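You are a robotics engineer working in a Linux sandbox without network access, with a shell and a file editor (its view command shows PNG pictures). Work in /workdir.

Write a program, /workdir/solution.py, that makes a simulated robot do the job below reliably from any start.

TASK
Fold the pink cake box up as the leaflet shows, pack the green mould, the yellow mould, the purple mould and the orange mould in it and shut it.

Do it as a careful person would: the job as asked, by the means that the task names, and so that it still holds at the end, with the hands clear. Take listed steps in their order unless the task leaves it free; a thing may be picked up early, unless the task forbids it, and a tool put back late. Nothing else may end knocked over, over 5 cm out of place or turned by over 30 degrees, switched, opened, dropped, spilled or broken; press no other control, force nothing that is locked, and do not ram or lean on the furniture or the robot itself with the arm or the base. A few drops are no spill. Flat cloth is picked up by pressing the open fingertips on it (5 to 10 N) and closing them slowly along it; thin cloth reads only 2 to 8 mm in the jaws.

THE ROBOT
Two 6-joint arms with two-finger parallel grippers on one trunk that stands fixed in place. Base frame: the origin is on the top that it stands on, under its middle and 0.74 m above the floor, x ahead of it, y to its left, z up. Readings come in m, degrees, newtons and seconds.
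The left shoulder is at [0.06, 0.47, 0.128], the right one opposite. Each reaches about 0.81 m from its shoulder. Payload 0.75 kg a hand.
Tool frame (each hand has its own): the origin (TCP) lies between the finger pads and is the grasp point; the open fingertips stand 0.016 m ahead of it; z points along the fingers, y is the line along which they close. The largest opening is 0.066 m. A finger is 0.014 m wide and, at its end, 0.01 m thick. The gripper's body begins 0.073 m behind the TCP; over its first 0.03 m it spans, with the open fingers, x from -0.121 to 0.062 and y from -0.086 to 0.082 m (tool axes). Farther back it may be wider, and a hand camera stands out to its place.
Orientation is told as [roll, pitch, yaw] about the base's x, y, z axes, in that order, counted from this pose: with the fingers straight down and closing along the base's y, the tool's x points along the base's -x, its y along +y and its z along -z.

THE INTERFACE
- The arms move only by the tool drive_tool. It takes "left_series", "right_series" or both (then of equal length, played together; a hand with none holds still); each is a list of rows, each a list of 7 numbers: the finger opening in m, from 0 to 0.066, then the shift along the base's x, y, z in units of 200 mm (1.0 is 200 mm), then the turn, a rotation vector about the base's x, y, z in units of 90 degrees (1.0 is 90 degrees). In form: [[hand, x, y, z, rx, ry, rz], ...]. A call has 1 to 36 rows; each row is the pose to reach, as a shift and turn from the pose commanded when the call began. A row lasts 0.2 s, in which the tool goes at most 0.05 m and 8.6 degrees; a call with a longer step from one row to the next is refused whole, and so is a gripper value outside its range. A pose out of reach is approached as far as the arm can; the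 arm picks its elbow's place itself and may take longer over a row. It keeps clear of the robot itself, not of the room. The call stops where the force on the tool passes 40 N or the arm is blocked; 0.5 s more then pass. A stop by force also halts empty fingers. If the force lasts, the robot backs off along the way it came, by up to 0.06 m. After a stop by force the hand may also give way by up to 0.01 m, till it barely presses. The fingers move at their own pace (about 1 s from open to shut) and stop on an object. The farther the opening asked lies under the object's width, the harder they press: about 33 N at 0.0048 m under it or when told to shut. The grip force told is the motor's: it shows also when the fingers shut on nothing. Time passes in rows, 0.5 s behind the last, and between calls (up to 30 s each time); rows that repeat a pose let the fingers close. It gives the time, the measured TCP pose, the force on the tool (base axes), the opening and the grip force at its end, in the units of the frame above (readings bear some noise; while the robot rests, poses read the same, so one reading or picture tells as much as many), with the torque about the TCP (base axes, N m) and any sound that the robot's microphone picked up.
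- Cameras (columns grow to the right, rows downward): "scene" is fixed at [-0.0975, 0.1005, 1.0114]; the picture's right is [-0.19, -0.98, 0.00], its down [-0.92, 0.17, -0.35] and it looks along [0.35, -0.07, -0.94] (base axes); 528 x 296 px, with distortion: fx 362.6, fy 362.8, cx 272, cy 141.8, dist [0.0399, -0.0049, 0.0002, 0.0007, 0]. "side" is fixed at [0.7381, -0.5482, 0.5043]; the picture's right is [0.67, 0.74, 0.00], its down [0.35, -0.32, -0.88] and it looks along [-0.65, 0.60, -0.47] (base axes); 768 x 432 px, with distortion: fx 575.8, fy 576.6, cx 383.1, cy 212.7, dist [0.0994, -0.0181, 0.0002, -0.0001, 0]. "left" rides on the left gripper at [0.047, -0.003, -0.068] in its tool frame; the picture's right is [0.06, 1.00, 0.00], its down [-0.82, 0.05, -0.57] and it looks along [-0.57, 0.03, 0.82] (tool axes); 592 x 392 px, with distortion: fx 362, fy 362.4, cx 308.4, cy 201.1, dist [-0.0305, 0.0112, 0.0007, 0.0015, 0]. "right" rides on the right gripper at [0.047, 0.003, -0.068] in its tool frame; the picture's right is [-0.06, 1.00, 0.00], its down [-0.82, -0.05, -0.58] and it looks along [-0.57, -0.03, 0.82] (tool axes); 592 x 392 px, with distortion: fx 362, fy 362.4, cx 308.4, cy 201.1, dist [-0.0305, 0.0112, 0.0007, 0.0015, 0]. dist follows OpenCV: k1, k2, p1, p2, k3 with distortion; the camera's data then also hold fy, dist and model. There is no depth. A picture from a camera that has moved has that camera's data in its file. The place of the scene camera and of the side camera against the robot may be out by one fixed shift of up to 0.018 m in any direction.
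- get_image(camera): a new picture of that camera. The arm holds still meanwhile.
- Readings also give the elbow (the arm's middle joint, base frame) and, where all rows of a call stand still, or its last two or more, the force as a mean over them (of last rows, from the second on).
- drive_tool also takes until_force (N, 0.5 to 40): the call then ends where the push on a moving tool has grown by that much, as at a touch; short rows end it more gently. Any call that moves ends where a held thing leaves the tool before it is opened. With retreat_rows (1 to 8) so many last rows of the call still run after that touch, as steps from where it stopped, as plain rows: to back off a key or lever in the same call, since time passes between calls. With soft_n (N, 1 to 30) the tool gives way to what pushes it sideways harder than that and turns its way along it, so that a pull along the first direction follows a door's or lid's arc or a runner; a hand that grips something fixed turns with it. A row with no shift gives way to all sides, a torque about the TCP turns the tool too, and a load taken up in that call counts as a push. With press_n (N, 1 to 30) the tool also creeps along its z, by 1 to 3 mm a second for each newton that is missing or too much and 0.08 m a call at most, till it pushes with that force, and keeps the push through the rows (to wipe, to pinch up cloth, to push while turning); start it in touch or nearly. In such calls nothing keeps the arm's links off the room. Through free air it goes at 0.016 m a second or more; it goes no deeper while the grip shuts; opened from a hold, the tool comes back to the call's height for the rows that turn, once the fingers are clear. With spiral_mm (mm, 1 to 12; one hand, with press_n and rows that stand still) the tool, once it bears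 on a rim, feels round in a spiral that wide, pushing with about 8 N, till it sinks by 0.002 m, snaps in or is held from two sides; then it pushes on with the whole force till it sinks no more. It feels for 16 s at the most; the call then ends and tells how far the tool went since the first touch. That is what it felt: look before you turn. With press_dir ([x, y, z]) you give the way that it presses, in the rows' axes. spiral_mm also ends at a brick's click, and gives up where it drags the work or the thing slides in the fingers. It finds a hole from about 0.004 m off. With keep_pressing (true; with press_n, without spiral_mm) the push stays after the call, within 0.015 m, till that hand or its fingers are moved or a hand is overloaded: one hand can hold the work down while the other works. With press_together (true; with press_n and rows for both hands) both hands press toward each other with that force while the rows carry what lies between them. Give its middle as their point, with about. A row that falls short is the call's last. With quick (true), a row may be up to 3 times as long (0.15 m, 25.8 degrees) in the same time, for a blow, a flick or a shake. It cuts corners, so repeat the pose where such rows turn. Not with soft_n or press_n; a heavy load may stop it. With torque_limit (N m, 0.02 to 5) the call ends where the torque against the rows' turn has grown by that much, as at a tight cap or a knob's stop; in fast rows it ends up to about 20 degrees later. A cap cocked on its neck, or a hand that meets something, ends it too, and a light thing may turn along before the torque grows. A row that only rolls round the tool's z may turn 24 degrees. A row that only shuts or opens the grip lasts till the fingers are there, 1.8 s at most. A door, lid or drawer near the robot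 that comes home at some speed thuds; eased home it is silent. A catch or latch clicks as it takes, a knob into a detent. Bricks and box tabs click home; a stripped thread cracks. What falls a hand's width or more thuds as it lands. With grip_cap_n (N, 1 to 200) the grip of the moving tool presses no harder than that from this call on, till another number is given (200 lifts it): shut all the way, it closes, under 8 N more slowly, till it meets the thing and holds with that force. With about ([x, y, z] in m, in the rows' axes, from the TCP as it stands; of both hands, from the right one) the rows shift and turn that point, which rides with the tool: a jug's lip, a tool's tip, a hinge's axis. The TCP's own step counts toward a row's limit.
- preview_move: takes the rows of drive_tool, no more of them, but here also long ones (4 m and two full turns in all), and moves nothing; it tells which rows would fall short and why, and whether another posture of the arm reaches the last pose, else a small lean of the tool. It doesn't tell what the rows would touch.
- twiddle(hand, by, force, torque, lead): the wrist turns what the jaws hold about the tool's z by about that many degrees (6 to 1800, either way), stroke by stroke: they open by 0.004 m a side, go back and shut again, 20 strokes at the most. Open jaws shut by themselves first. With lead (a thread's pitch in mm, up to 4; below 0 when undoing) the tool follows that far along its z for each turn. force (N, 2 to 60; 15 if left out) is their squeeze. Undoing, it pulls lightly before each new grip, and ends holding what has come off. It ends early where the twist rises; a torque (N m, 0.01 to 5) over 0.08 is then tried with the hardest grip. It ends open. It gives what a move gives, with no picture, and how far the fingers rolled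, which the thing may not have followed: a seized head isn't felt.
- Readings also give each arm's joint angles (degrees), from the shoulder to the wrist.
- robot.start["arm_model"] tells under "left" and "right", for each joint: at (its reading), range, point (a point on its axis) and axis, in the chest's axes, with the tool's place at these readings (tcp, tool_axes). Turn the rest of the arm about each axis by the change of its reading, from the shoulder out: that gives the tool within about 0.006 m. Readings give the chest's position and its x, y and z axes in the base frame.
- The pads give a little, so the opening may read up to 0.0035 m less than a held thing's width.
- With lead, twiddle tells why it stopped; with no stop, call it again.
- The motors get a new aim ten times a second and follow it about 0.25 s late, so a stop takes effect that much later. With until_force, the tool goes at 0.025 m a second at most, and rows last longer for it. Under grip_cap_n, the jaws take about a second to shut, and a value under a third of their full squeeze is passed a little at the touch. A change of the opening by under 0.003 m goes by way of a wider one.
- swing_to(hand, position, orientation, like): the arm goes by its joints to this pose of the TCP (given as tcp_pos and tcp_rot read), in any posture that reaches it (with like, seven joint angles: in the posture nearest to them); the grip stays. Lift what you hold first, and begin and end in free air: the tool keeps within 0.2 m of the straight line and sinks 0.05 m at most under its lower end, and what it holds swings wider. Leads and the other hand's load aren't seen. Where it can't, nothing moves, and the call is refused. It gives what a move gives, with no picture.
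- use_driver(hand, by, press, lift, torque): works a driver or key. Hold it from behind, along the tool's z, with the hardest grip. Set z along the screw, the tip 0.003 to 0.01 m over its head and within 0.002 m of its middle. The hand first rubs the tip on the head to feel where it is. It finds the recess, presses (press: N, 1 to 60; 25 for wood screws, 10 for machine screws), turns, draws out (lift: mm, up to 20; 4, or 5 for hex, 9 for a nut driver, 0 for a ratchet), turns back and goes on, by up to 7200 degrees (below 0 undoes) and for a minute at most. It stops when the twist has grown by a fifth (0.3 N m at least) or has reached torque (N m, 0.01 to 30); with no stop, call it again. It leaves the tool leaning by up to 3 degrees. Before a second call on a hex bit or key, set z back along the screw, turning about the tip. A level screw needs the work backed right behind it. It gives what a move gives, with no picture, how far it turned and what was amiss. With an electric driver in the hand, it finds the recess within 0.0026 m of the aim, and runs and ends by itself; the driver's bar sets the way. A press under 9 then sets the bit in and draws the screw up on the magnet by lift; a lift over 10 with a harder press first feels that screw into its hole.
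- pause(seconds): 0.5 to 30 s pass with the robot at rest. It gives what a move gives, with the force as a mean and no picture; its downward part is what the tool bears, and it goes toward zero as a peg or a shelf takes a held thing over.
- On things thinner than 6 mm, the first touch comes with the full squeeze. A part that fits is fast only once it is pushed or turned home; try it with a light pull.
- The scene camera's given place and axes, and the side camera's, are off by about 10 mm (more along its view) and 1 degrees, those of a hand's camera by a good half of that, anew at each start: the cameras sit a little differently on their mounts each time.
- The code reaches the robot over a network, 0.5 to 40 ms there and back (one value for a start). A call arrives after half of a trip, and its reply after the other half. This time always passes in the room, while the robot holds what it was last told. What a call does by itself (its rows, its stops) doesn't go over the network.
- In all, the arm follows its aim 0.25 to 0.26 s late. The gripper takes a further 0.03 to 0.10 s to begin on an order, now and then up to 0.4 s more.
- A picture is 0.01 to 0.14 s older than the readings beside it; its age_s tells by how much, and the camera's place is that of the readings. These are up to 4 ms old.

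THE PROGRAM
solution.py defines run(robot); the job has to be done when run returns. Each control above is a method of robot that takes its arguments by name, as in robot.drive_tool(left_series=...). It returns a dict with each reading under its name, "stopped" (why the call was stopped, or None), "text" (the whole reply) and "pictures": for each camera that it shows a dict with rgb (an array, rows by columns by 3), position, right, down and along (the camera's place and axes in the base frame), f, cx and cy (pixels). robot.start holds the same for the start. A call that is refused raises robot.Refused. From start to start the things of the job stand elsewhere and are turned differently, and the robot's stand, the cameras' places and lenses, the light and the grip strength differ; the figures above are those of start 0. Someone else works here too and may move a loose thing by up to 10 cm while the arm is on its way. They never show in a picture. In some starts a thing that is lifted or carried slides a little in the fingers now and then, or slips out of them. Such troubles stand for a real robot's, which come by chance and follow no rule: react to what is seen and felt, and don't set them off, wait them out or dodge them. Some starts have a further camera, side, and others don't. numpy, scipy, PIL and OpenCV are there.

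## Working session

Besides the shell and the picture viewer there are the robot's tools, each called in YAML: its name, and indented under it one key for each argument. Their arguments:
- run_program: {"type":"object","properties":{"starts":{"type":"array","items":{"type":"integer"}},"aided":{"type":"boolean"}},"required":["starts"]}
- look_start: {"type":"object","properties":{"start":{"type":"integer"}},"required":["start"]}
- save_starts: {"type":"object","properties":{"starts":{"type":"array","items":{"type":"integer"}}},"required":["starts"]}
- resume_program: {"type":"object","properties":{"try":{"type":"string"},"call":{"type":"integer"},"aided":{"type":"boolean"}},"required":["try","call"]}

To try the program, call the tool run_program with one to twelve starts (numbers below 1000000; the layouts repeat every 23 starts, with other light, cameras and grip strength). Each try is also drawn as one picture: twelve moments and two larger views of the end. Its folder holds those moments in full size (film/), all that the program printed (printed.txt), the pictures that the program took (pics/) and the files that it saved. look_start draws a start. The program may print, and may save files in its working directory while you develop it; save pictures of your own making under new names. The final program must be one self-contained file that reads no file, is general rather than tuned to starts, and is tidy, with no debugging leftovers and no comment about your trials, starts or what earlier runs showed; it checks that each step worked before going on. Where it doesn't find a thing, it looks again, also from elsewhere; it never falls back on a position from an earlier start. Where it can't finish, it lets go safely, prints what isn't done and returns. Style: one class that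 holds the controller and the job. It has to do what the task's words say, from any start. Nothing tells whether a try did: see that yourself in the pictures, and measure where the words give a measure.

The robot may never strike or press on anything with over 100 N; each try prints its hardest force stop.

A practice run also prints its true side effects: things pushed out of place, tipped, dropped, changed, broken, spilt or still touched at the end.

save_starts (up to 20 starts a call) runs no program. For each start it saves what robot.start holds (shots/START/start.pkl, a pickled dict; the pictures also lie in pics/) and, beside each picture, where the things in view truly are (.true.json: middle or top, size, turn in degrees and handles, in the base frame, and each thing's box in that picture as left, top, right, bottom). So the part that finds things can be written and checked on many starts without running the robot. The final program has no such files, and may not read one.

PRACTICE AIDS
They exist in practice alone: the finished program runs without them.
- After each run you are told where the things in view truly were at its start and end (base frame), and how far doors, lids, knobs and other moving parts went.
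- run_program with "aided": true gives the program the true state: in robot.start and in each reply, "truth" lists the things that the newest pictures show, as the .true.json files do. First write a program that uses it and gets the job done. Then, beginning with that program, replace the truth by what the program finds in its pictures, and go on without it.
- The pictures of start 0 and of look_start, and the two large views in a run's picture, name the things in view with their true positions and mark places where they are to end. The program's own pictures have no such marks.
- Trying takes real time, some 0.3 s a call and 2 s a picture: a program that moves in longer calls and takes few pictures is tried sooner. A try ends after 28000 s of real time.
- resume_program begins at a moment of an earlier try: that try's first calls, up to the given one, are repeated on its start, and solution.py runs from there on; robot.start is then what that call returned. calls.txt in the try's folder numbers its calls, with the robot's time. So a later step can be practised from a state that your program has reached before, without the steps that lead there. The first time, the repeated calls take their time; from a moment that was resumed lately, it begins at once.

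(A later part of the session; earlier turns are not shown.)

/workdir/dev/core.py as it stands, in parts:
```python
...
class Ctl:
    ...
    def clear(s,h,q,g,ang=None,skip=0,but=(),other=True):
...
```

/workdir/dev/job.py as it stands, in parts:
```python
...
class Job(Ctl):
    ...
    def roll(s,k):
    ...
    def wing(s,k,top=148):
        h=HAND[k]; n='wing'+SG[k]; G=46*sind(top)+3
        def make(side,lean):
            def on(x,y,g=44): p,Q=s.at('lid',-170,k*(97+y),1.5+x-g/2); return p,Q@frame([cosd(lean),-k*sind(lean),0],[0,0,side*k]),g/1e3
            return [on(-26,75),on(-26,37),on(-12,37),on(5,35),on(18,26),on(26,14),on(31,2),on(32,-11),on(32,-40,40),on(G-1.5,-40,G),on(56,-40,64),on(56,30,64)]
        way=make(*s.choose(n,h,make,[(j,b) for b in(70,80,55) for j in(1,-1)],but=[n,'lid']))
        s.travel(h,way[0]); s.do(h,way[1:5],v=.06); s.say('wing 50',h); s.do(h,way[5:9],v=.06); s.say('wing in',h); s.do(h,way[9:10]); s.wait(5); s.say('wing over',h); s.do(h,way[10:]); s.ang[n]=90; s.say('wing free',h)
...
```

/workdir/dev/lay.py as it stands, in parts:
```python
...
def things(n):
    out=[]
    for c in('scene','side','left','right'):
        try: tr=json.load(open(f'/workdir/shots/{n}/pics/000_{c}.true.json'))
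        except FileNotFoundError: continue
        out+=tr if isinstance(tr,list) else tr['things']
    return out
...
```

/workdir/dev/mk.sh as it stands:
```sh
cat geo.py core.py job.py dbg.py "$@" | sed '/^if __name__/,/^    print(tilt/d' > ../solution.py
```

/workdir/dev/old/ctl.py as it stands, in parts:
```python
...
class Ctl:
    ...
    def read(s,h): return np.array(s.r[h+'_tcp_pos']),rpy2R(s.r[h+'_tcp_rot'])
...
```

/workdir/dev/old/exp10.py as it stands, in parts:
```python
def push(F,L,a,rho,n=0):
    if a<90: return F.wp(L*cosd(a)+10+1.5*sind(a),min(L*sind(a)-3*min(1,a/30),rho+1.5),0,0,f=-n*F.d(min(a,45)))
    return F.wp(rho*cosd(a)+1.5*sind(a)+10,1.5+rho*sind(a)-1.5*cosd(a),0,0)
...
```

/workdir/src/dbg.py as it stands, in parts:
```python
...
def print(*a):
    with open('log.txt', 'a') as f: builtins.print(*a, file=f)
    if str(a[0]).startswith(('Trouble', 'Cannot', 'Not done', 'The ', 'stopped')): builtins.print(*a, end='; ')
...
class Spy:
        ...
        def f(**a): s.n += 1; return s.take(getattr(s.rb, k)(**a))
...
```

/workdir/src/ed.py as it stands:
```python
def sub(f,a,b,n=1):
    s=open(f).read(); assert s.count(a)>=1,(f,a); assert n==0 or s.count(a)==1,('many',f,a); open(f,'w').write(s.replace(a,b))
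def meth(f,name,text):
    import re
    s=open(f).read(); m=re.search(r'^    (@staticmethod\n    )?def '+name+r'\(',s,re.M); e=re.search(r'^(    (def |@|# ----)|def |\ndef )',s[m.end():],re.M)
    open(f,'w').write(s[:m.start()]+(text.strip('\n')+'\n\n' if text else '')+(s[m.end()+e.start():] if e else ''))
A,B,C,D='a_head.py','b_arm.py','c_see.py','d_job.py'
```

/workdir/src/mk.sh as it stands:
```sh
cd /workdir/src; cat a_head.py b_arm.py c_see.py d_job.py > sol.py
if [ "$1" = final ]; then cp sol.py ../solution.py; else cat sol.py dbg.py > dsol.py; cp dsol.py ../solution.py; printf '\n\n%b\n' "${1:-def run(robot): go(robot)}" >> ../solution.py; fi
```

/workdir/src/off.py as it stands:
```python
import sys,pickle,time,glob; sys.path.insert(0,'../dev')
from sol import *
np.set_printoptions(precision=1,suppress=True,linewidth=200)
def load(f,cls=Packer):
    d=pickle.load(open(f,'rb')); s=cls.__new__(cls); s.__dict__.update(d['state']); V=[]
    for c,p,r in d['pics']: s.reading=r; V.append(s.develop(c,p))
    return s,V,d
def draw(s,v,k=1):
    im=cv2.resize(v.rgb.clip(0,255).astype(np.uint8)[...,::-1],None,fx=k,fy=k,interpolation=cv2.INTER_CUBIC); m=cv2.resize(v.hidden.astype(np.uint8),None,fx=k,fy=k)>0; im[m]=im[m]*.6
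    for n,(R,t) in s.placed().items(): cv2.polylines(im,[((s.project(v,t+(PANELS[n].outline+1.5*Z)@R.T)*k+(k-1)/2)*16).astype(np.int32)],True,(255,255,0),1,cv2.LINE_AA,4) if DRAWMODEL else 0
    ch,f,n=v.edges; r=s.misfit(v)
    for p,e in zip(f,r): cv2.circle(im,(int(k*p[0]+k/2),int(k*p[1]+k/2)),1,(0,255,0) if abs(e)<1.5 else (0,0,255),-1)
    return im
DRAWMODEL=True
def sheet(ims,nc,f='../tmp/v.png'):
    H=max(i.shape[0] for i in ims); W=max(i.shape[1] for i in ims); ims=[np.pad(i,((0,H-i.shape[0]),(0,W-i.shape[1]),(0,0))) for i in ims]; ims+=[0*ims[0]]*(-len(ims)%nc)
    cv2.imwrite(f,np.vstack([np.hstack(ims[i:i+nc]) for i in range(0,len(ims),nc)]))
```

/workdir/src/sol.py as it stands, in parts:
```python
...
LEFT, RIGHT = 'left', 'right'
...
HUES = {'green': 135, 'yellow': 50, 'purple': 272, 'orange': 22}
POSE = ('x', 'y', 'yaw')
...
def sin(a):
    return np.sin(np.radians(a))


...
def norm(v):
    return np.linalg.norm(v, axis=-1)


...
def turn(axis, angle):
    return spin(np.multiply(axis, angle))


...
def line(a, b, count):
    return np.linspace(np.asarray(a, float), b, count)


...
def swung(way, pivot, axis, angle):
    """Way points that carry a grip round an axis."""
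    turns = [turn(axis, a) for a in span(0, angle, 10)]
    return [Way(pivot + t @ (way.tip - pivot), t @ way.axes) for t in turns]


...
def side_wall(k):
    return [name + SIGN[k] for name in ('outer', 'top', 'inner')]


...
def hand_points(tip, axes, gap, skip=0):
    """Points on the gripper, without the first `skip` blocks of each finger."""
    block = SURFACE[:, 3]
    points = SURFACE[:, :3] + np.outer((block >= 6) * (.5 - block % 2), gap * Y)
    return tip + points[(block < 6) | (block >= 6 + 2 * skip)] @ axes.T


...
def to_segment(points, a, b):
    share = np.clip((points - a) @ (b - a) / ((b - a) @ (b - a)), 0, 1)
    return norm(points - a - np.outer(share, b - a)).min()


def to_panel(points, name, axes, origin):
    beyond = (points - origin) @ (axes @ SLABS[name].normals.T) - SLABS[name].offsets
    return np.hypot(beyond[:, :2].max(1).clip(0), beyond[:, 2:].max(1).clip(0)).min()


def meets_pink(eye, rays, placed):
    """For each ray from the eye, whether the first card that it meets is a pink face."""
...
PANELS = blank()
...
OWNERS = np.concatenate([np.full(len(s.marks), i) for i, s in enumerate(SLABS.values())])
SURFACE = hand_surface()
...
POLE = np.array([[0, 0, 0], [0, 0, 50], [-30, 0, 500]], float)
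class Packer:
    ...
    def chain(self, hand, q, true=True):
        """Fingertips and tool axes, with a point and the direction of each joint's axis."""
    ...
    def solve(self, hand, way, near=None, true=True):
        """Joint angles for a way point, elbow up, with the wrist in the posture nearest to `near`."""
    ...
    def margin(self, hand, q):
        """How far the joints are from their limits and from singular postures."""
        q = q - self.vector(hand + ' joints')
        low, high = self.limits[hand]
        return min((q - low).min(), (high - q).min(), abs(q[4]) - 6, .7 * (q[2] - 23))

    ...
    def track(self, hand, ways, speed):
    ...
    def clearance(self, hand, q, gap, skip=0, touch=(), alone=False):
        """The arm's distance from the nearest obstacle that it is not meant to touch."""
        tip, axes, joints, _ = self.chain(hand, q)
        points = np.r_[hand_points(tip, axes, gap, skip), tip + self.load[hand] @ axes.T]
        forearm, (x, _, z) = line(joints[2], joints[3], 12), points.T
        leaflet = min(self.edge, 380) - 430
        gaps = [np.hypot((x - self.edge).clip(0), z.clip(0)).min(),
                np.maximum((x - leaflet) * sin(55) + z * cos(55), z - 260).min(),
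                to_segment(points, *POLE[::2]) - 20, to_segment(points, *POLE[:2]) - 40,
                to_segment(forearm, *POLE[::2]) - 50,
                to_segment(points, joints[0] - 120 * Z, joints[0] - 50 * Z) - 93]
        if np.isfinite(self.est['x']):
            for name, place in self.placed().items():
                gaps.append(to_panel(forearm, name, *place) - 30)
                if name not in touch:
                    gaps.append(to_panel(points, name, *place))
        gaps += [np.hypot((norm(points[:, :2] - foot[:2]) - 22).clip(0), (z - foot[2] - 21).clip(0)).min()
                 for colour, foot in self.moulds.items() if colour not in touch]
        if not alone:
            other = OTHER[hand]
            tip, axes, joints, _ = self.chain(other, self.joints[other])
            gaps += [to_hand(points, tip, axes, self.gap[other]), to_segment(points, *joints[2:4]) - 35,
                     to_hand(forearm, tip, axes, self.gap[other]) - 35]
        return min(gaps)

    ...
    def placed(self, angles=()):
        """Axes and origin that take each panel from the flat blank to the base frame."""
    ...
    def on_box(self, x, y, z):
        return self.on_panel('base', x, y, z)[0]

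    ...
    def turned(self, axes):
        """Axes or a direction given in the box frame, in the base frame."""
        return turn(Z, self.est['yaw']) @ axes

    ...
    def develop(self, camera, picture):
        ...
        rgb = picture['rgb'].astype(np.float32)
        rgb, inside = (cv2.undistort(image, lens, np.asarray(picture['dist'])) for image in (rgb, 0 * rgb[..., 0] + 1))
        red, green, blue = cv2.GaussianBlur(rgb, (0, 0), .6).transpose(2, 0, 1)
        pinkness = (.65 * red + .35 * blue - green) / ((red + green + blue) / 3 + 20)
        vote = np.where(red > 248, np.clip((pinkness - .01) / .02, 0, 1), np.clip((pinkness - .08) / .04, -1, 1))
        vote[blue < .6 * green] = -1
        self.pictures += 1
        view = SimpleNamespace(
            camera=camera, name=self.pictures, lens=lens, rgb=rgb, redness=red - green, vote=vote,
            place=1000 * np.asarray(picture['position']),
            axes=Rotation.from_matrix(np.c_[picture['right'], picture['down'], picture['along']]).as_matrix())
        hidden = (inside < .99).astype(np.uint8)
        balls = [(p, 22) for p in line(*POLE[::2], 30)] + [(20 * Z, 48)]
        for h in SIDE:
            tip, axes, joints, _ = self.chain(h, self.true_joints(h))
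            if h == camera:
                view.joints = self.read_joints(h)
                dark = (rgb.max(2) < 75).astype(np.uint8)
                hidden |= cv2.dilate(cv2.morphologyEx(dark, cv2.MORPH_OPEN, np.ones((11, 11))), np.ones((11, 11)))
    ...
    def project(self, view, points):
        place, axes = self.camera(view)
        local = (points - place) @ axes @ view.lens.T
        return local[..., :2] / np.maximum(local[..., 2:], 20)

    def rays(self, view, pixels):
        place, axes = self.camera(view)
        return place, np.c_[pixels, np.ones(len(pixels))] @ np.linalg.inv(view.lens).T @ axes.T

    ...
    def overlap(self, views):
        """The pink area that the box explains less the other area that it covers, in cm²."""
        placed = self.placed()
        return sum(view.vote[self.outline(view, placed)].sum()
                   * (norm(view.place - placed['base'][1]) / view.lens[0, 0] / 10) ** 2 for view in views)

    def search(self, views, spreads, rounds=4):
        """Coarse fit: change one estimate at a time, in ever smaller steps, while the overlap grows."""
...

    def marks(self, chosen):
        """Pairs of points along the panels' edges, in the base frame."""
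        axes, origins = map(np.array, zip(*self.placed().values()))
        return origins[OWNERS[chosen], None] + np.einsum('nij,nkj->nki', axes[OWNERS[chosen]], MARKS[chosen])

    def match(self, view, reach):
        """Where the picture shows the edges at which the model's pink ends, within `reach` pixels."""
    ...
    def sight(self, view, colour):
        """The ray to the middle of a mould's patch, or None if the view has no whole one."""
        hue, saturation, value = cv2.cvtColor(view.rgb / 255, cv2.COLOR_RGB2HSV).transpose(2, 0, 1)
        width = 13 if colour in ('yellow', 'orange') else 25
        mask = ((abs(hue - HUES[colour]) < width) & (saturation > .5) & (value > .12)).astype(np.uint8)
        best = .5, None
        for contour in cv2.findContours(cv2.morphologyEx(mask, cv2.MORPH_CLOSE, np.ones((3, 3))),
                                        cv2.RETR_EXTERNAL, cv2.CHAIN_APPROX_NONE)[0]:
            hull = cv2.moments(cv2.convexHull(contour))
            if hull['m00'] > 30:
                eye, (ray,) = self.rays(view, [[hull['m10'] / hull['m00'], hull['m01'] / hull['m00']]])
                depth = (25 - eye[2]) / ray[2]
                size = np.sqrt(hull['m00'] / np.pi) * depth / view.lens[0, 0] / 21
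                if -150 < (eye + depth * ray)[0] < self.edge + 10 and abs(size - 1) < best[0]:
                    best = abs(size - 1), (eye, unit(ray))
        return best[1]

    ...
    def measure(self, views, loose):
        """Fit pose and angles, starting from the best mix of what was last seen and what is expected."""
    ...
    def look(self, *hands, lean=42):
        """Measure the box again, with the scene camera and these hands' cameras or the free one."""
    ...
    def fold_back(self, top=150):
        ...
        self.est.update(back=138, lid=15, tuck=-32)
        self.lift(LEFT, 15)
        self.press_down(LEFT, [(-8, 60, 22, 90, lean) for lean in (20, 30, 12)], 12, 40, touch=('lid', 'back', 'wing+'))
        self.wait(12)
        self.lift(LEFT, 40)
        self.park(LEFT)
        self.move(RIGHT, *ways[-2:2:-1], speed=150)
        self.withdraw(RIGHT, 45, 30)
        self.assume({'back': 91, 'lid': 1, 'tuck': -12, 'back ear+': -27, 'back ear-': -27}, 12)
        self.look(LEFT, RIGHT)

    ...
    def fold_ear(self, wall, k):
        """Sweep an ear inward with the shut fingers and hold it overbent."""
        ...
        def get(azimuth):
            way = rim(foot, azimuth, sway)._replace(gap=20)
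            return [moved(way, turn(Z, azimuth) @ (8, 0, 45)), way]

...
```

```bash
cd /workdir/runs; cat ../src/dry.py; grep -h "tight\|!!" 071_start*/log.txt | awk '{print $1,$2,$3}' | sort | uniq -c; for s in 0 1 2 3 4 5 7 9 10; do echo "== $s"; sed -n '/back_wall/,/side_flap+/p' 071_start$s/log.txt | grep -v "^[a-z]" | grep "tilt\|tight\|!!\|NOTE\|STOP\|wing" | cut -c1-140 | head -7; done
```

```text
"""kinematic dry run: perfect robot, every step succeeds"""
import sys,pickle,time; sys.path.insert(0,'../dev')
import dsol; from dsol import *
import lay
dsol.SAVE=False; dsol.VERBOSE='-v' in sys.argv
EDGE={6:310,8:310,12:260,7:410,9:410,18:410,19:410}
class Robot:
    class Refused(Exception): pass
    def __init__(s,n):
        s.start=pickle.load(open(f'/workdir/shots/{n}/start.pkl','rb')); s.t=0; s.k=Packer(s); s.q=dict(s.k.joints); s.c={h:s.k.tcp(h,s.q[h]) for h in SIDE}; s.g={h:.066 for h in SIDE}
    def reply(s):
        r=dict(s.start,time=s.t,stopped=None,text='')
        for h in SIDE:
            p,R=s.k.tcp(h,s.q[h]); r[h+'_tcp_pos']=p/1e3; r[h+'_tcp_rot']=Rotation.from_matrix(R@DOWN).as_euler('xyz',degrees=True); r[h+'_joint angles']=np.insert(s.q[h],2,0); r[h+'_finger_gap']=max(s.g[h],.004)
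        return r
    def swing_to(s,hand,position,orientation,like):
        s.c[hand]=np.array(position)*1e3,Rotation.from_euler('xyz',orientation,degrees=True).as_matrix()@DOWN; s.q[hand]=np.array(like)[JOINTS]; s.t+=2.5; return s.reply()
    def drive_tool(s,**k):
        for h in SIDE:
            p0,R0=s.c[h]
            for row in k.get(h+'_series',[]):
                row=np.array(row); p=p0+row[1:4]*200; R=spin(row[4:]*90)@R0; f=3 if k.get('quick') else 1
                if norm(p-s.c[h][0])>50*f or norm(between(s.c[h][1],R))>8.6*f: print('!! REFUSED',h,norm(p-s.c[h][0]).round(),norm(between(s.c[h][1],R)).round(1),[x.name for x in traceback.extract_stack()[-7:-4]])
                s.q[h]=s.k.solve(h,Way(p+TIP*R[:,2],R),s.q[h]); s.c[h]=p,R; s.g[h]=row[0]
        s.t+=.5+.2*len(k.get('left_series') or k['right_series']); return s.reply()
    def get_image(s,camera): s.t+=1.2; return {'pictures':s.start['pictures']}
    def pause(s,seconds): s.t+=seconds; return s.reply()
class Dry(Dbg):
    def photograph(s,c): s.robot.get_image(camera=c)
    def get_bearings(s):
        for h in(RIGHT,LEFT): s.park(h)
        tr=lay.things(s.no); b=[x for x in tr if x['name']=='pink cake box'][0]; s.est.update(x=b['centre'][0]*1e3,y=b['centre'][1]*1e3,yaw=b['yaw']-90); s.edge=EDGE.get(s.no,360)
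        s.moulds=dict(zip(HUES,np.unique([x['centre'] for x in tr if x['name']=='mould'],axis=0)*1e3-10.5*Z)); n=len(s.survey(RIGHT)+s.survey(LEFT)); s.seen=dict(s.est)
        if n<18: print('views',n)
    def search(s,*a): pass
    def overlap(s,v): return 1
    def measure(s,v,l): s.clicks=1; return 1
    def note_moulds(s,v): return []
    def sight(s,v,c): s.flip=-getattr(s,'flip',1); r=unit(np.array([s.flip*.3,0,-1])); return s.moulds[c]+19.5*Z-200*r,r
    def pack(s,c): super().pack(c); s.moulds[c]=s.on_box(-14,44*list(HUES).index(c)-66,3)
    def fold_ear(s,w,k):
        super().fold_ear(w,k)
        if w=='back': s.est['back']=75
    def ensure(s,aim,*a): s.aimed=aim; return Packer.ensure(s,aim,*a)
class Syn(Dbg):
    """synthetic pictures of what the program expects"""
    def photograph(s,c):
        rb=s.robot.rb; k=rb.k; p=dict(rb.start['pictures'][c]); p['dist']=np.zeros(5); s.robot.get_image(camera=c)
        if c in SIDE:
            tip,R=k.tool(c,rb.q[c]); p['position']=(tip+R@k.mount[c][0])/1e3; p['right'],p['down'],p['along']=(R@k.mount[c][1]).T
        if s.seen: k.est.update({a:s.est[a] for a in(*POSE,*FOLDS)})
        else: b=[x for x in lay.things(s.no) if x['name']=='pink cake box'][0]; k.est.update(x=b['centre'][0]*1e3,y=b['centre'][1]*1e3,yaw=b['yaw']-90)
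        if not k.moulds: k.moulds=dict(zip(HUES,np.unique([x['centre'] for x in lay.things(s.no) if x['name']=='mould'],axis=0)*1e3-10.5*Z))
        for i,m in enumerate(HUES):
            if s.seen and m not in s.moulds: k.moulds[m]=k.on_box(-14,44*i-66,3)
        v=k.develop(c,p); H,W=v.vote.shape; G=np.stack(np.meshgrid(np.arange(W),np.arange(H)),-1).reshape(-1,2); eye,r=k.rays(v,G)
        im=np.where(((eye-r*eye[2]/r[:,2:])[:,:1]<EDGE.get(s.no,360)),[90,140,160],[150,150,140]); m=cv2.dilate(k.outline(v,k.placed()).astype(np.uint8),np.ones((7,7))).ravel()>0
        im[np.nonzero(m)[0][meets_pink(eye,r[m],k.placed())]]=230,160,180
        for n,col in zip(HUES,((20,160,60),(220,190,20),(100,20,170),(240,100,20))): im[norm(np.cross(k.moulds[n]+19.5*Z-eye,unit(r)))<21]=col
        p['rgb']=im.reshape(H,W,3).astype(np.uint8); s.clicks=1; return s.develop(c,p)
import builtins
for n in [int(a) for a in sys.argv[1:] if a[0]!='-']:
    t=time.time(); s=(Syn if '-s' in sys.argv else Dry)(Spy(Robot(n))); s.no=n; s.aimed=''; dsol.print=lambda *a:builtins.print(*a,'<',s.aimed[4:]); print('==',n); s.work(); print(round(s.robot.t),'s',s.robot.n,'calls, cpu',round(time.time()-t))
      1 !! margin right
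      4 !! travel room
      2 tight fingertip left
      7 tight fold_back right
     10 tight fold_ear left
     13 tight fold_ear right
      8 tight fold_tuck left
     13 tight fold_wing left
      9 tight fold_wing right
     15 tight grab_front left
     11 tight grab_front right
      8 tight grab_side left
      1 tight grab_side right
      1 tight pack left
     10 tight roll_side left
     10 tight roll_side right
      1 tight shut left
== 0
    tight fold_back right (-32, -20) margin 37@16 room 1@0
    STOP #77 stopped in row 6 (left hand): the held thing left the tool; the comman
    tight fold_back right (-32, -20) margin 37@16 room -1@0
    !! travel room right -1 fold_back
    tight grab_front left (1, 10) margin 33@4 room 11@1
  look5 0.71 t233 (313 -100 4) err[5.  4.  1.1] tilt5 back=30[4] lid=12 tuck=8[5]
    tight grab_front left (-1, 10) margin 38@1 room 11@1
== 1
  look4 0.84 t193 (289 -116 5) err[-0.6 -2.6 -1. ] tilt3 front=81[88] back=38[6] lid=9[12]
    tight grab_front left (1, 0) margin 34@0 room 12@1
    tight fold_ear right ((84, 72, 50, 28, 5), (49, 46, 42, 36, 34), (42, 42, 40, 36, 35)) margin 22@1 room 3@17
    tight grab_front right (-1, 10) margin 37@1 room 3@1
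    tight fold_ear left ((90, 78, 50, 28, 5), (53, 50, 42, 36, 34), (42, 42, 40, 36, 35)) margin 14@0 room 6@1
== 2
    tight fold_back right (-32, -20) margin 32@1 room 10@0
  look5 0.84 t211 (290 -121 2) err[-0.1  0.7 -0.8] tilt3 front=75[88] back=37[6] lid=9[12] tuck=5[1]
    tight grab_front left (-1, 0) margin 26@0 room 12@1
    tight fold_ear right ((84, 72, 50, 28, 5), (49, 46, 42, 36, 34), (42, 42, 40, 36, 35)) margin 22@1 room 4@17
    NOTE #121 right hand out of reach, approached as far as the arm can: row 7 (row 7: the arm would meet the robot's body; short by 0
  look8 0.79 t299 (269 -75 4) err[ 0.7  2.6 -0.7] tilt1 back=81 be-=82 wing-=0[19]
  look9 0.79 t316 (268 -77 4) err[ 0.5  1.9 -0.5] fe-=88 wing-=0[19]
== 3
    tight fold_back right (-32, -20) margin 33@1 room 8@0
    tight grab_front left (1, 10) margin 30@4 room 12@1
  look5 0.84 t217 (295 -123 1) err[ 2.9  3.2 -0.6] tilt3 back=38[6] lid=9[12] tuck=5[0]
    tight grab_front left (-1, 0) margin 29@0 room 12@1
    tight fold_ear right ((84, 72, 50, 28, 5), (49, 46, 42, 36, 34), (42, 42, 40, 36, 35)) margin 21@1 room 3@17
    tight grab_front right (-1, 0) margin 41@1 room 6@1
    tight fold_ear left ((90, 78, 50, 28, 5), (53, 50, 42, 36, 34), (42, 42, 40, 36, 35)) margin 9@0 room 5@1
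== 4
    tight fold_back right (-32, -20) margin 39@1 room 2@0
  look4 0.87 t186 (285 -131 -1) err[-6.1 -5.1 -1.5] tilt2 front=77[88] back=36[6] lid=11
    tight grab_front left (1, 10) margin 36@1 room 11@0
    tight fold_ear right ((84, 72, 50, 28, 5), (49, 46, 42, 36, 34), (42, 42, 40, 36, 35)) margin 23@1 room 3@17
    tight grab_front right (-1, 0) margin 39@1 room 6@1
    tight fold_ear left ((84, 72, 50, 28, 5), (49, 46, 42, 36, 34), (42, 42, 40, 36, 35)) margin 6@0 room 0@1
== 5
    tight fold_back right (-32, -20) margin 35@1 room 12@0
    tight grab_front left (1, 10) margin 28@0 room 12@1
  look5 0.89 t202 (294 -127 -0) err[-4.   3.7 -0.4] tilt3 back=40[6] lid=8[11] tuck=6[1]
    tight grab_front left (-1, 0) margin 27@0 room 11@1
    tight fold_ear right ((84, 72, 50, 28, 5), (49, 46, 42, 36, 34), (42, 42, 40, 36, 35)) margin 21@1 room 5@17
    tight grab_front right (-1, 0) margin 38@1 room 6@1
    tight fold_ear left ((90, 78, 50, 28, 5), (53, 50, 42, 36, 34), (42, 42, 40, 36, 35)) margin 7@0 room 6@1
== 7
  look5 0.91 t211 (341 -118 3) err[ 0.   0.3 -0.3] tilt2 back=40[6] lid=10
    tight grab_front left (-1, 0) margin 24@0 room 12@1
    tight fold_ear right ((84, 72, 50, 28, 5), (49, 46, 42, 36, 34), (42, 42, 40, 36, 35)) margin 22@1 room 4@17
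    tight grab_front right (-1, 0) margin 41@1 room 6@1
    tight fold_ear left ((84, 72, 50, 28, 5), (49, 46, 42, 36, 34), (42, 42, 40, 36, 35)) margin 8@0 room 6@1
== 9
  look5 0.83 t198 (350 -119 2) err[ 2.4  1.9 -0.7] tilt2 back=37[6] lid=12
    tight fold_ear right ((84, 72, 50, 28, 5), (49, 46, 42, 36, 34), (42, 42, 40, 36, 35)) margin 23@1 room 3@17
    tight grab_front right (-1, 0) margin 42@1 room 6@1
    tight fold_ear left ((84, 72, 50, 28, 5), (49, 46, 42, 36, 34), (42, 42, 40, 36, 35)) margin 14@0 room 6@1
== 10
    tight fold_back right (-32, -20) margin 39@16 room -1@0
    !! travel room right -1 fold_back
    tight grab_front left (1, 10) margin 29@0 room 12@1
  look4 0.94 t194 (292 -121 -2) err[-2.6  2.9 -0.2] tilt1 front=82[88] back=36 lid=10 tuck=4
    tight grab_front left (-1, 10) margin 36@1 room 11@0
    tight fold_ear right ((84, 72, 50, 28, 5), (49, 46, 42, 36, 34), (42, 42, 40, 36, 35)) margin 21@1 room 2@17
    tight grab_front right (-1, 0) margin 42@1 room 3@1
```

```bash
cd /workdir/src; export OMP_NUM_THREADS=1; cat > t11.py <<'EOF'
from off import *
class P(Packer):
    def steady(s,*a): pass
    def travel(s,h,w,rest=0): s.joints[h]=s.solve(h,w); s.gap[h]=w.gap; s.push[h]=0*Z
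    def move(s,h,*ways,speed=80,rest=0):
        o=[]
        for q,g,_ in s.track(h,ways,speed)[:14]:
            tip,ax,J,_=s.chain(h,q); pts=hand_points(tip,ax,g); d=[norm(pts-J[0]+z*Z) for z in (0,)]
            share=np.clip((pts[:,2]-8)/70,0,1); dd=norm(pts-(J[0]-120*Z)-np.outer(share,70*Z)); i=dd.argmin()
            o.append((dd[i]-93,to_segment(pts,J[1],J[2]),pts[i]-J[0]+128*Z,int(SURFACE[i,3])))
        k=np.argmin([a[0] for a in o]); print(' '.join('%.0f'%a[0] for a in o),'| upper %.0f'%min(a[1] for a in o),o[k][2:]); raise SystemExit
for n in (0,1,2,3,4,5,6,7,9,10,12):
    r=f'../runs/071_start{n}'; import re
    L=open(r+'/log.txt').read(); k=re.search(r'look(\d+)',L[L.index('back_ear-'):])[1]
    s,V,d=load(f'{r}/look{int(k):02d}.pkl',P); s.measure(V,s.disturbed); print(n,[round(s.est[k]) for k in POSE+('back','back ear-')],'meet' in L,end=' ')
    try: s.fold_ear('back',-1)
    except SystemExit: pass
EOF
python3 t11.py; grep -h "NOTE.*reach" ../runs/071*/log.txt | cut -c1-200
```

```text
0 [271, -82, 5, 92, -29] False 30 25 22 20 14 10 10 14 21 29 37 43 52 62 | upper 105 (array([52.2, 86.2, 98.5]), 3)
1 [266, -84, 5, 91, -29] False 28 23 19 17 10 5 5 8 15 23 31 38 46 55 | upper 99 (array([59.2, 75.5, 98.7]), 3)
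2 [266, -84, 5, 91, -27] True 27 23 19 17 10 6 11 26 34 40 49 59 70 82 | upper 101 (array([ 50.1,  82.8, 100. ]), 3)
3 [266, -83, 4, 91, -28] False 29 24 21 18 10 5 4 7 13 21 30 36 44 54 | upper 100 (array([56.3, 77.3, 96.7]), 3)
4 [268, -84, 5, 92, -30] False 29 24 21 19 12 8 8 11 17 25 34 40 48 58 | upper 102 (array([48.1, 85.8, 99.2]), 3)
5 [268, -84, 5, 91, -25] False 25 21 17 15 9 6 11 27 35 42 50 60 72 84 | upper 101 (array([52.1, 81.6, 97.7]), 3)
6 [228, -83, 10, 88, -19] True 19 13 8 4 -1 -3 -1 4 12 21 29 37 47 59 | upper 87 (array([ 40.9,  74.2, 108.5]), 3)
7 [268, -82, 5, 91, -28] False 29 24 21 19 12 7 11 18 26 34 41 49 59 70 | upper 102 (array([49.8, 84.4, 99.4]), 3)
9 [272, -84, 6, 91, -27] False 26 22 18 16 11 9 17 33 40 47 56 66 77 90 | upper 104 (array([60.6, 79.8, 99.3]), 3)
10 [268, -84, 4, 92, -30] False 30 25 22 19 12 6 4 6 12 19 28 34 42 52 | upper 100 (array([54.2, 78.4, 98.5]), 3)
12 [181, -81, 14, 87, -12] True 22 23 22 16 2 -8 -13 -12 -5 6 13 21 32 45 | upper 73 (array([ 26.7,  66. , 113.6]), 3)
    NOTE #112 right hand out of reach, approached as far as the arm can: row 4 (row 4: the arm would meet the robot's body; short by 0
    NOTE #121 right hand out of reach, approached as far as the arm can: row 7 (row 7: the arm would meet the robot's body; short by 0
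    NOTE #112 right hand out of reach, approached as far as the arm can: row 7 (row 7: the arm would meet the robot's body; short by 0
```

```bash
cd /workdir/src; export OMP_NUM_THREADS=1; python3 - <<'EOF'
from ed import *
sub(B,"""        points = np.r_[hand_points(tip, axes, gap, skip), tip + self.load[hand] @ axes.T]
""","""        points, whole = (np.r_[hand_points(tip, axes, gap, n), tip + self.load[hand] @ axes.T] for n in (skip, 0))
""")
sub(B,"""        gaps += [np.hypot((norm(points[:, :2] - foot[:2]) - 22).clip(0), (z - foot[2] - 21).clip(0)).min()
                 for colour, foot in self.moulds.items() if colour not in touch]
""","""        for colour, foot in self.moulds.items():
            if colour not in touch:
                beyond = np.c_[norm(whole[:, :2] - foot[:2]) - 22, whole[:, 2] - foot[2] - 21]
                gaps.append(norm(beyond.clip(0)).min())
""")
sub(B,"joints[0] - 50 * Z) - 93]","joints[0] - 50 * Z) - 99]")
EOF
sh mk.sh; cat > t12.py <<'EOF'
import sys; sys.path.insert(0,'../dev')
from off import *
import lay
from types import SimpleNamespace as NS
EDGE={6:310,8:310,12:260,7:410,9:410,18:410,19:410}
class Stop(Exception): pass
class P(Packer):
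    def steady(s,*a): pass
    def to_edge(s): pass
    def choose(s,hand,plan,choices,part=slice(None),**o):
        o['alone']=True; choices=list(choices); ways=super().choose(hand,plan,choices,part,**o); q=None; m=[]
        for w in ways[part]: q=s.solve(hand,w,q); m.append((s.margin(hand,q),s.clearance(hand,q,w.gap,o.get('skip',2),o.get('touch',()),True)))
        m=np.array(m); s.ways=ways; raise Stop('%3.0f/%3.0f@%-2d'%(m[:,0].min(),m[:,1].min(),m[:,1].argmin()))
def make(n):
    s=P(NS(start=pickle.load(open(f'/workdir/shots/{n}/start.pkl','rb')))); tr=lay.things(n); s.edge=EDGE.get(n,360)
    s.moulds=dict(zip(HUES,np.unique([x['centre'] for x in tr if x['name']=='mould'],axis=0)*1e3-10.5*Z)); return s
def at(s,y,yaw): s.est.update(x=min(270,s.edge-62-60*sin(abs(yaw))),y=y,yaw=yaw)
def board(s):
    M=np.array(list(s.moulds.values())); c=M.mean(0); M=M[np.argsort(np.arctan2(*(M-c).T[1::-1]))]; K=c+2.02*(M-c)
    pts=np.concatenate([line(K[i],K[(i+1)%4],18) for i in range(4)]); pts=np.r_[pts*(1,1,0)+2*Z,pts*(1,1,0)+10*Z]
    return min(to_panel(pts,n,*p) for n,p in s.placed().items()), min(to_panel(M,n,*p) for n,p in s.placed().items())
def tr(f,*a):
    try: f(*a)
    except Stop as e: return str(e)
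if __name__=='__main__':
  for n in range(23):
    s=make(n); s.est.update({'front':88,'back':91,'lid':1,'tuck':-12,'back ear+':-27,'back ear-':-27,'front ear+':-12,'front ear-':-12}); o=f'{n:2d} {s.edge} '
    yaw=np.interp(s.edge,(260,340),(15,5))
    for y in (-85,-60,-35,-10): at(s,y,yaw); o+=tr(s.fold_ear,'back',-1)+' b%3.0f,%3.0f | '%board(s)
    o+=' ++ '
    for y in (-60,-85,-110): at(s,y,0); o+=tr(s.fold_ear,'back',1)+' b%3.0f| '%board(s)[0]
    print(o,flush=True)
EOF
time python3 t12.py
```

```text
 0 360  17/  5@17 b 17, 72 |  25/  5@17 b 11, 47 |  27/  5@17 b  5, 44 |  26/  5@17 b  0, 45 |  ++  25/  5@0  b 25|  16/  5@17 b 32|  12/  5@17 b 38| 
 1 360  17/  5@17 b 41, 94 |  25/  5@17 b 27, 70 |  27/  5@17 b 14, 45 |  26/  5@17 b  1, 44 |  ++  17/  5@17 b 33|  16/  5@17 b 47|  12/  5@17 b 63| 
 2 360  17/  5@17 b 42, 87 |  25/  5@17 b 17, 62 |  27/  5@17 b  0, 37 |  26/  5@17 b  0, 14 |  ++  25/  2@3  b 15|  16/  5@17 b 39|  12/  5@17 b 63| 
 3 360  17/  5@17 b 50, 92 |  25/  5@17 b 36, 68 |  27/  5@17 b 23, 64 |  26/  5@17 b  9, 65 |  ++  17/  5@17 b 41|  16/  5@17 b 54|  12/  5@17 b 70| 
 4 360  17/  5@17 b 13, 63 |  25/  5@17 b  0, 40 |  27/  5@17 b  0, 16 |  26/  5@17 b  0,  6 |  ++   1/  1@1  b  0|  21/  4@2  b 14|  12/  5@17 b 32| 
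 5 360  17/  5@17 b 60,112 |  25/  5@17 b 35, 87 |  27/  5@17 b 10, 63 |  26/  5@17 b  0, 38 |  ++  17/  5@17 b 40|  16/  5@17 b 65|  12/  5@17 b 90| 
 6 310  17/ -6@3  b 44, 89 |  23/  5@17 b 20, 64 |  26/  5@17 b  0, 40 |  27/  5@17 b  0, 16 |  ++  14/  3@9  b 22|  13/  5@17 b 46|  12/  5@17 b 70| 
 7 410  17/  5@17 b110,171 |  25/  5@17 b 85,146 |  27/  5@17 b 60,121 |  26/  5@17 b 35, 96 |  ++  17/  5@17 b 86|  16/  5@17 b111|  12/  5@17 b136| 
 8 310  17/ -6@3  b 35, 68 |  23/  5@17 b 27, 67 |  26/  5@17 b 19, 70 |  27/  5@17 b 11, 62 |  ++  14/  5@17 b 54|  13/  5@17 b 62|  12/  5@17 b 71| 
 9 410  17/  5@17 b 73,120 |  25/  5@17 b 52, 95 |  27/  5@17 b 30, 70 |  26/  5@17 b  9, 57 |  ++  17/  5@17 b 48|  16/  5@17 b 68|  12/  5@17 b 89| 
10 360  17/  5@17 b 50,107 |  25/  5@17 b 25, 82 |  27/  5@17 b  8, 57 |  26/  5@17 b  2, 35 |  ++  17/  5@17 b 28|  16/  5@17 b 44|  12/  5@17 b 69| 
11 360  17/  5@17 b 77,115 |  25/  5@17 b 66,116 |  27/  5@17 b 54,105 |  26/  5@17 b 42, 80 |  ++  17/  5@17 b 72|  16/  5@17 b 85|  12/  5@17 b 98| 
12 260  15/-26@3  b 64,120 |  14/ -5@3  b 40, 96 |  23/  5@17 b 16, 72 |  27/  5@17 b  0, 48 |  ++   7/  5@17 b 37|   6/  5@17 b 62|  13/  5@0  b 87| 
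13 360  17/  5@17 b 37, 97 |  25/  5@17 b 12, 72 |  27/  5@17 b  0, 47 |  26/  5@17 b  0, 23 |  ++  17/  5@17 b 19|  16/  5@17 b 31|  12/  5@17 b 56| 
14 360  17/  5@17 b 70,104 |  25/  5@17 b 61,105 |  27/  5@17 b 53,102 |  26/  5@17 b 45, 91 |  ++  17/  5@17 b 75|  16/  5@17 b 84|  12/  5@17 b 92| 
15 360  17/  5@17 b 55,107 |  25/  5@17 b 38, 82 |  27/  5@17 b 34, 73 |  26/  5@17 b 30, 74 |  ++  17/  5@17 b 56|  16/  5@17 b 59|  12/  5@17 b 72| 
16 360  17/  5@17 b 83,124 |  25/  5@17 b 74,125 |  27/  5@17 b 65,117 |  26/  5@17 b 56, 92 |  ++  17/  5@17 b 87|  16/  5@17 b 96|  12/  5@17 b106| 
17 360  17/  5@17 b 37, 89 |  25/  5@17 b 15, 64 |  27/  5@17 b  0, 39 |  26/  5@17 b  0, 15 |  ++  17/  3@9  b 18|  16/  5@17 b 43|  12/  5@17 b 68| 
18 410  17/  5@17 b 69,120 |  25/  5@17 b 44, 95 |  27/  5@17 b 19, 70 |  26/  5@17 b  0, 45 |  ++  17/  5@17 b 43|  16/  5@17 b 68|  12/  5@17 b 93| 
19 410  17/  5@17 b 26, 79 |  25/  5@17 b 27, 77 |  27/  5@17 b 26, 75 |  26/  5@17 b 18, 74 |  ++  17/  5@17 b 43|  16/  5@17 b 47|  12/  5@17 b 48| 
20 360  17/  5@17 b 46, 93 |  25/  5@17 b 42, 87 |  27/  5@17 b 36, 89 |  26/  5@17 b 24, 82 |  ++  17/  5@17 b 57|  16/  5@17 b 59|  12/  5@17 b 66| 
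21 360  17/  5@17 b 61,103 |  25/  5@17 b 50, 79 |  27/  5@17 b 38, 78 |  26/  5@17 b 25, 79 |  ++  17/  5@17 b 56|  16/  5@17 b 68|  12/  5@17 b 81| 
22 360  17/  5@17 b 23, 81 |  25/  5@17 b  3, 56 |  27/  5@17 b  0, 31 |  26/  5@17 b  0,  9 |  ++   1/  3@3  b  6|  16/  5@17 b 23|  12/  5@17 b 43| 
real	3m12.690s
user	3m9.715s
sys	0m0.704s
```

```bash
cd /workdir/src; export OMP_NUM_THREADS=1; cat > t13.py <<'EOF'
from t12 import *
for n in (0,2,4,6,8,12,17,22):
    s=make(n); s.est.update({'front':88,'back':88,'lid':1,'tuck':-12,'back ear+':85,'back ear-':85,'front ear+':88,'front ear-':88}); o=f'{n:2d} {s.edge} raise+ '
    for y in (-85,-110): at(s,y,0); o+=tr(s.raise_side,1)+' b%3.0f | '%board(s)[0]
    s.est.update(zip(side_wall(1),(45,31,2))); o+=' raise- '
    for y in (0,-25): at(s,y,0); o+=tr(s.raise_side,-1)+' b%3.0f | '%board(s)[0]
    s.est.update(zip(side_wall(-1),(45,31,2))); o+=' roll- '
    for y in (0,-25): at(s,y,0); o+=tr(s.roll_side,-1)+' | '
    s.est.update(zip(side_wall(-1),(90,86,94))); o+=' roll+ '
    for y in (0,-40,-70): at(s,y,0); o+=tr(s.roll_side,1)+' | '
    print(o,flush=True)
EOF
cat > t14.py <<'EOF'
from t12 import *
def foot(s):
    out=[]
    for a,tip in ((0,0),(0,12),(0,24),(10,0),(20,0),(35,0)):
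        pl=s.placed({'back':a}); piv=s.on_box(0,229,0); R=turn(s.turned(X),-tip); d=[]
        for n in('lid','tuck','wing+'):
            C=PANELS[n].outline; P_=np.concatenate([line(a_,b_,12) for a_,b_ in zip(C,np.roll(C,1,0))]); P_=(pl[n][1]+P_@pl[n][0].T-piv)@R.T+piv
            d.append(min(to_segment(P_,*POLE[:2])-40,to_segment(P_,*POLE[::2])-20))
        out.append(min(d))
    return min(out)
for n,C in ((0,((-130,0),(-140,3),(-140,8),(-150,5))),(8,((-130,10),(-150,12),(-140,20),(-150,20),(-165,14))),(12,((-130,20),(-160,20),(-175,20),(-150,30),(-165,28),(-150,38),(-130,38)))):
    s=make(n)
    for y,yaw in C:
        s.est.clear(); s.est.update(x=s.edge-12-(turn(Z,yaw)@(54.1,-25,0))[0],y=y,yaw=yaw); o=f'{n} {s.est["x"]:.0f} {y} {yaw} foot {foot(s):.0f} front '+tr(s.fold_front); s.est.update({'front':88,'front ear+':-12,'front ear-':-12})
        o+=' back '+tr(s.fold_back); tipped=lambda way:swung(way,s.on_box(0,229,0),s.turned(X),-24)
        o+=' grab '+tr(s.grab_front,LEFT,50,2,(1,),tipped)+' press '+tr(s.press_down,LEFT,[(10, 150, 3, 90, lean) for lean in (35, 28)], 15, 30)
        print(o,flush=True)
EOF
(python3 t13.py > ../tmp/o13.txt &) ; python3 t14.py; sleep 15; cat ../tmp/o13.txt
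```

```text
0 294 -130 0 foot 7 front  12/ 42@1  back  34/ 12@0  grab  16/ 13@1  press  22/ 16@0 
0 293 -140 3 foot 20 front  18/ 37@1  back  28/ 14@0  grab  15/ 13@1  press  19/ 16@0 
0 291 -140 8 foot 38 front  14/ 38@1  back  29/ 16@0  grab  19/ 13@1  press  14/ 16@0 
0 292 -150 5 foot 36 front  17/ 37@1  back  31/ 13@0  grab  13/ 13@1  press  18/ 16@0 
8 240 -130 10 foot -10 front  14/ 41@1  back  34/ 18@0  grab  19/ 13@1  press  17/ 19@0 
8 240 -150 12 foot 8 front  15/ 40@1  back  31/ 21@0  grab  18/ 13@1  press  17/ 19@0 
8 239 -140 20 foot 23 front  15/ 39@1  back  22/ 28@0  grab  13/ 13@1  press  16/ 19@0 
8 239 -150 20 foot 32 front  16/ 39@1  back  21/ 28@1  grab  14/ 13@1  press  17/ 19@0 
8 239 -165 14 foot 28 front  15/ 40@1  back  26/ 24@0  grab  18/ 13@1  press  18/ 19@0 
12 189 -130 20 foot 3 front  16/ 40@1  back  23/ 28@0  grab  11/ 13@1  press  15/ 19@0 
12 189 -160 20 foot 33 front  19/ 40@1  back  16/ 28@0  grab  13/ 13@1  press  18/ 13@0 
12 189 -175 20 foot 48 front  20/ 40@1  back  13/ 28@0  grab  15/ 13@1  press  19/ 11@0 
12 189 -150 30 foot 56 front  12/ 33@3  back  13/ 19@1  grab  18/ 13@1  press  23/-10@0 
12 188 -165 28 foot 65 front  15/ 35@3  back  12/ 17@1  grab  17/ 13@1  press  23/ -4@0 
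12 190 -150 38 foot 83 front  12/ 34@3  back   3/-22@1  grab  25/ 13@1  press  29/ -9@0 
12 190 -130 38 foot 63 front  15/ 38@1  back  10/ -6@0  grab  24/ 13@1  press  27/-16@0 
 0 360 raise+  33/ 19@9  b 32 |  28/ 19@9  b 38 |  raise-  41/ 19@9  b 35 |  40/ 19@9  b 45 |  roll-  36/  3@10 |  40/  3@10 |  roll+  36/  3@10 |  30/  3@10 |  23/  3@10 | 
 2 360 raise+  33/ 19@9  b 39 |  27/ 19@9  b 63 |  raise-  41/ 19@9  b 44 |  40/ 19@9  b 64 |  roll-  36/  3@10 |  40/  3@10 |  roll+  36/  3@10 |  30/  3@10 |  23/  3@10 | 
 4 360 raise+  33/ 19@9  b 14 |  27/ 19@9  b 32 |  raise-  41/ 19@9  b 25 |  40/ 19@9  b 39 |  roll-  36/  3@10 |  40/  3@10 |  roll+  36/  3@10 |  30/  3@10 |  23/  3@10 | 
 6 310 raise+  36/  9@1  b 46 |  27/ 11@0  b 70 |  raise-  37/ 19@9  b 50 |  36/ 19@9  b 71 |  roll-  38/  3@10 |  42/  3@10 |  roll+  38/  1@1  |  32/  3@10 |  26/  3@10 | 
 8 310 raise+  36/ 19@9  b 62 |  31/ 19@9  b 71 |  raise-  37/ 19@9  b 67 |  36/ 19@9  b 75 |  roll-  39/  3@10 |  42/  3@10 |  roll+  38/  3@10 |  32/  3@10 |  26/  3@10 | 
12 260 raise+  34/ 19@9  b 62 |  32/ 19@9  b 87 |  raise-  27/ 19@9  b 62 |  26/ 19@9  b 85 |  roll-  36/  3@10 |  33/  3@10 |  roll+  36/  3@10 |  36/  3@10 |  31/  3@10 | 
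17 360 raise+  32/  9@1  b 43 |  26/ 11@1  b 68 |  raise-  41/ 19@9  b 46 |  40/ 19@9  b 67 |  roll-  36/  3@10 |  40/  3@10 |  roll+  38/  1@1  |  30/  3@10 |  23/  3@10 | 
22 360 raise+  32/  9@0  b 23 |  26/  9@0  b 43 |  raise-  41/ 19@9  b 32 |  40/ 19@9  b 46 |  roll-  36/  3@10 |  40/  3@10 |  roll+  36/  3@10 |  30/  3@10 |  23/  3@10 | 
```

```bash
cd /workdir/src; export OMP_NUM_THREADS=1; cat > e2.py <<'EOF'
from ed import *
sub(C,"""redness=red - green, vote=vote,
""","""redness=red - green, vote=vote,
            lines=np.clip(cv2.morphologyEx(pinkness, cv2.MORPH_BLACKHAT, np.ones((9, 9))) / .06 - .3, 0, 1),
""")
sub(C,'''    def marks(self, chosen):''','''    def trace(self, views, name):
        """Find a flap's angle also where it stands before pink: there its cut edges show as thin lines."""
        expected, scores = self.est[name], []
        for angle in np.arange(-45, 125, 2.5):
            self.est[name] = angle
            placed, score = self.placed(), self.overlap(views) - abs(angle - expected) / 40
            points = self.marks(OWNERS == list(PANELS).index(name))[:, 0].reshape(-1, 2, 3).mean(1)
            for view in views:
                pixels = self.project(view, points)
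                cut = ~meets_pink(*self.rays(view, pixels), placed)
                score += .6 * map_coordinates(view.lines * ~view.hidden, pixels[cut].T[::-1], order=1).sum()
            scores.append((score, angle))
        self.est[name] = max(scores)[1]
        self.scores = scores

    def marks(self, chosen):''')
sub(C,"""            if hull['m00'] > 30:
""","""            left, top, columns, rows = cv2.boundingRect(contour)
            if 30 < hull['m00'] < 1.5 * mask[top:top + rows, left:left + columns].sum():
""")
EOF
python3 e2.py; sh mk.sh; cat > t15.py <<'EOF'
from off import *
import re
for n in sys.argv[1:]:
    r=f'../runs/{n}'; L=open(r+'/log.txt').read(); o=n[4:]+' '
    for part in re.split(r'\n(?=[a-z])',L):
        m=re.match(r'(\w+_ear.|wing.|tuck)_(flap_)?folded',part); ks=re.findall(r'look(\d+)',part)
        if not m or not ks: continue
        name=m[1].replace('_',' '); s,V,d=load(f'{r}/look{int(ks[-1]):02d}.pkl'); s.measure(V,s.disturbed); a=s.est[name]; s.est[name]=85 if name!='tuck' else 70
        s.trace(V,name); S=np.array(s.scores); b=s.est[name]; t=d['truth'][name]
        o+=f'| {name[0]+name[-1]} {a:.0f}>{b:.0f}[{t:.0f}] m{S[:,0].max()-S[abs(S[:,1]-b)>9,0].max():.1f}'+('!!' if abs(b-t)>5 else '')
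    print(o,flush=True)
EOF
(python3 t15.py 071_start{0,1,2,3,4} > ../tmp/o1.txt &) ; time python3 t15.py 071_start{5,6,7,9,10,12}; sleep 5; cat ../tmp/o1.txt
```

```text
start5 | b- 83>85[82] m8.9| f- 90>90[90] m6.1| b+ 86>88[85] m6.2| f+ 86>100[89] m0.0!!| tk 68>68[69] m15.6| w+ 88>88[88] m9.7| w- 87>88[86] m5.7
start6 | b- 85>85[85] m7.8| f- 90>90[90] m4.4| b+ 84>85[83] m5.1| f+ 88>90[89] m5.5
start7 | b- 83>82[82] m13.7| f- 90>90[90] m5.0| b+ 84>85[83] m9.0| f+ 89>90[90] m5.7| tk 68>68[68] m23.6| w+ 85>85[85] m10.2| w- 86>88[86] m4.9
start9 | b- 83>85[82] m8.8| f- 90>92[90] m5.1| b+ 84>85[82] m8.2| f+ 88>90[88] m5.4
start10 | b- 84>85[83] m8.3| f- 93>92[96] m8.8| b+ 84>85[83] m7.0| f+ 90>92[90] m5.2| tk 68>68[69] m28.0| w+ 87>88[88] m8.8| w- 84>85[83] m7.8
start12 | b- 91>35[35] m5.7| f- 91>90[91] m6.9| b+ 82>82[81] m10.3| f+ 88>90[88] m5.2
start0 | b- 81>82[81] m9.3| f- 89>90[89] m6.0| b+ 87>88[86] m11.1| f+ 88>90[88] m7.1| tk 68>68[69] m20.3| w+ 87>88[87] m12.8| w- 85>85[86] m8.1
start1 | b- 83>82[82] m9.6| f- 96>98[98] m3.9| b+ 84>82[84] m6.1| f+ 87>85[88] m1.8| tk 69>70[70] m24.0| w+ 87>88[87] m8.3| w- 85>88[86] m6.8
start2 | b- 82>82[82] m8.0| f- 88>88[88] m5.8| b+ 83>82[83] m6.5| f+ 88>90[88] m5.2| tk 70>70[69] m21.4| w+ 86>88[86] m12.9| w- 86>88[87] m9.1
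start3 | b- 82>82[81] m9.1| f- 88>90[88] m5.1| b+ 86>85[84] m6.3| f+ 84>90[89] m1.6| tk 69>70[70] m20.2| w+ 86>88[86] m7.0| w- 86>85[86] m12.6
real	0m57.212s
user	0m56.416s
sys	0m0.144s
```

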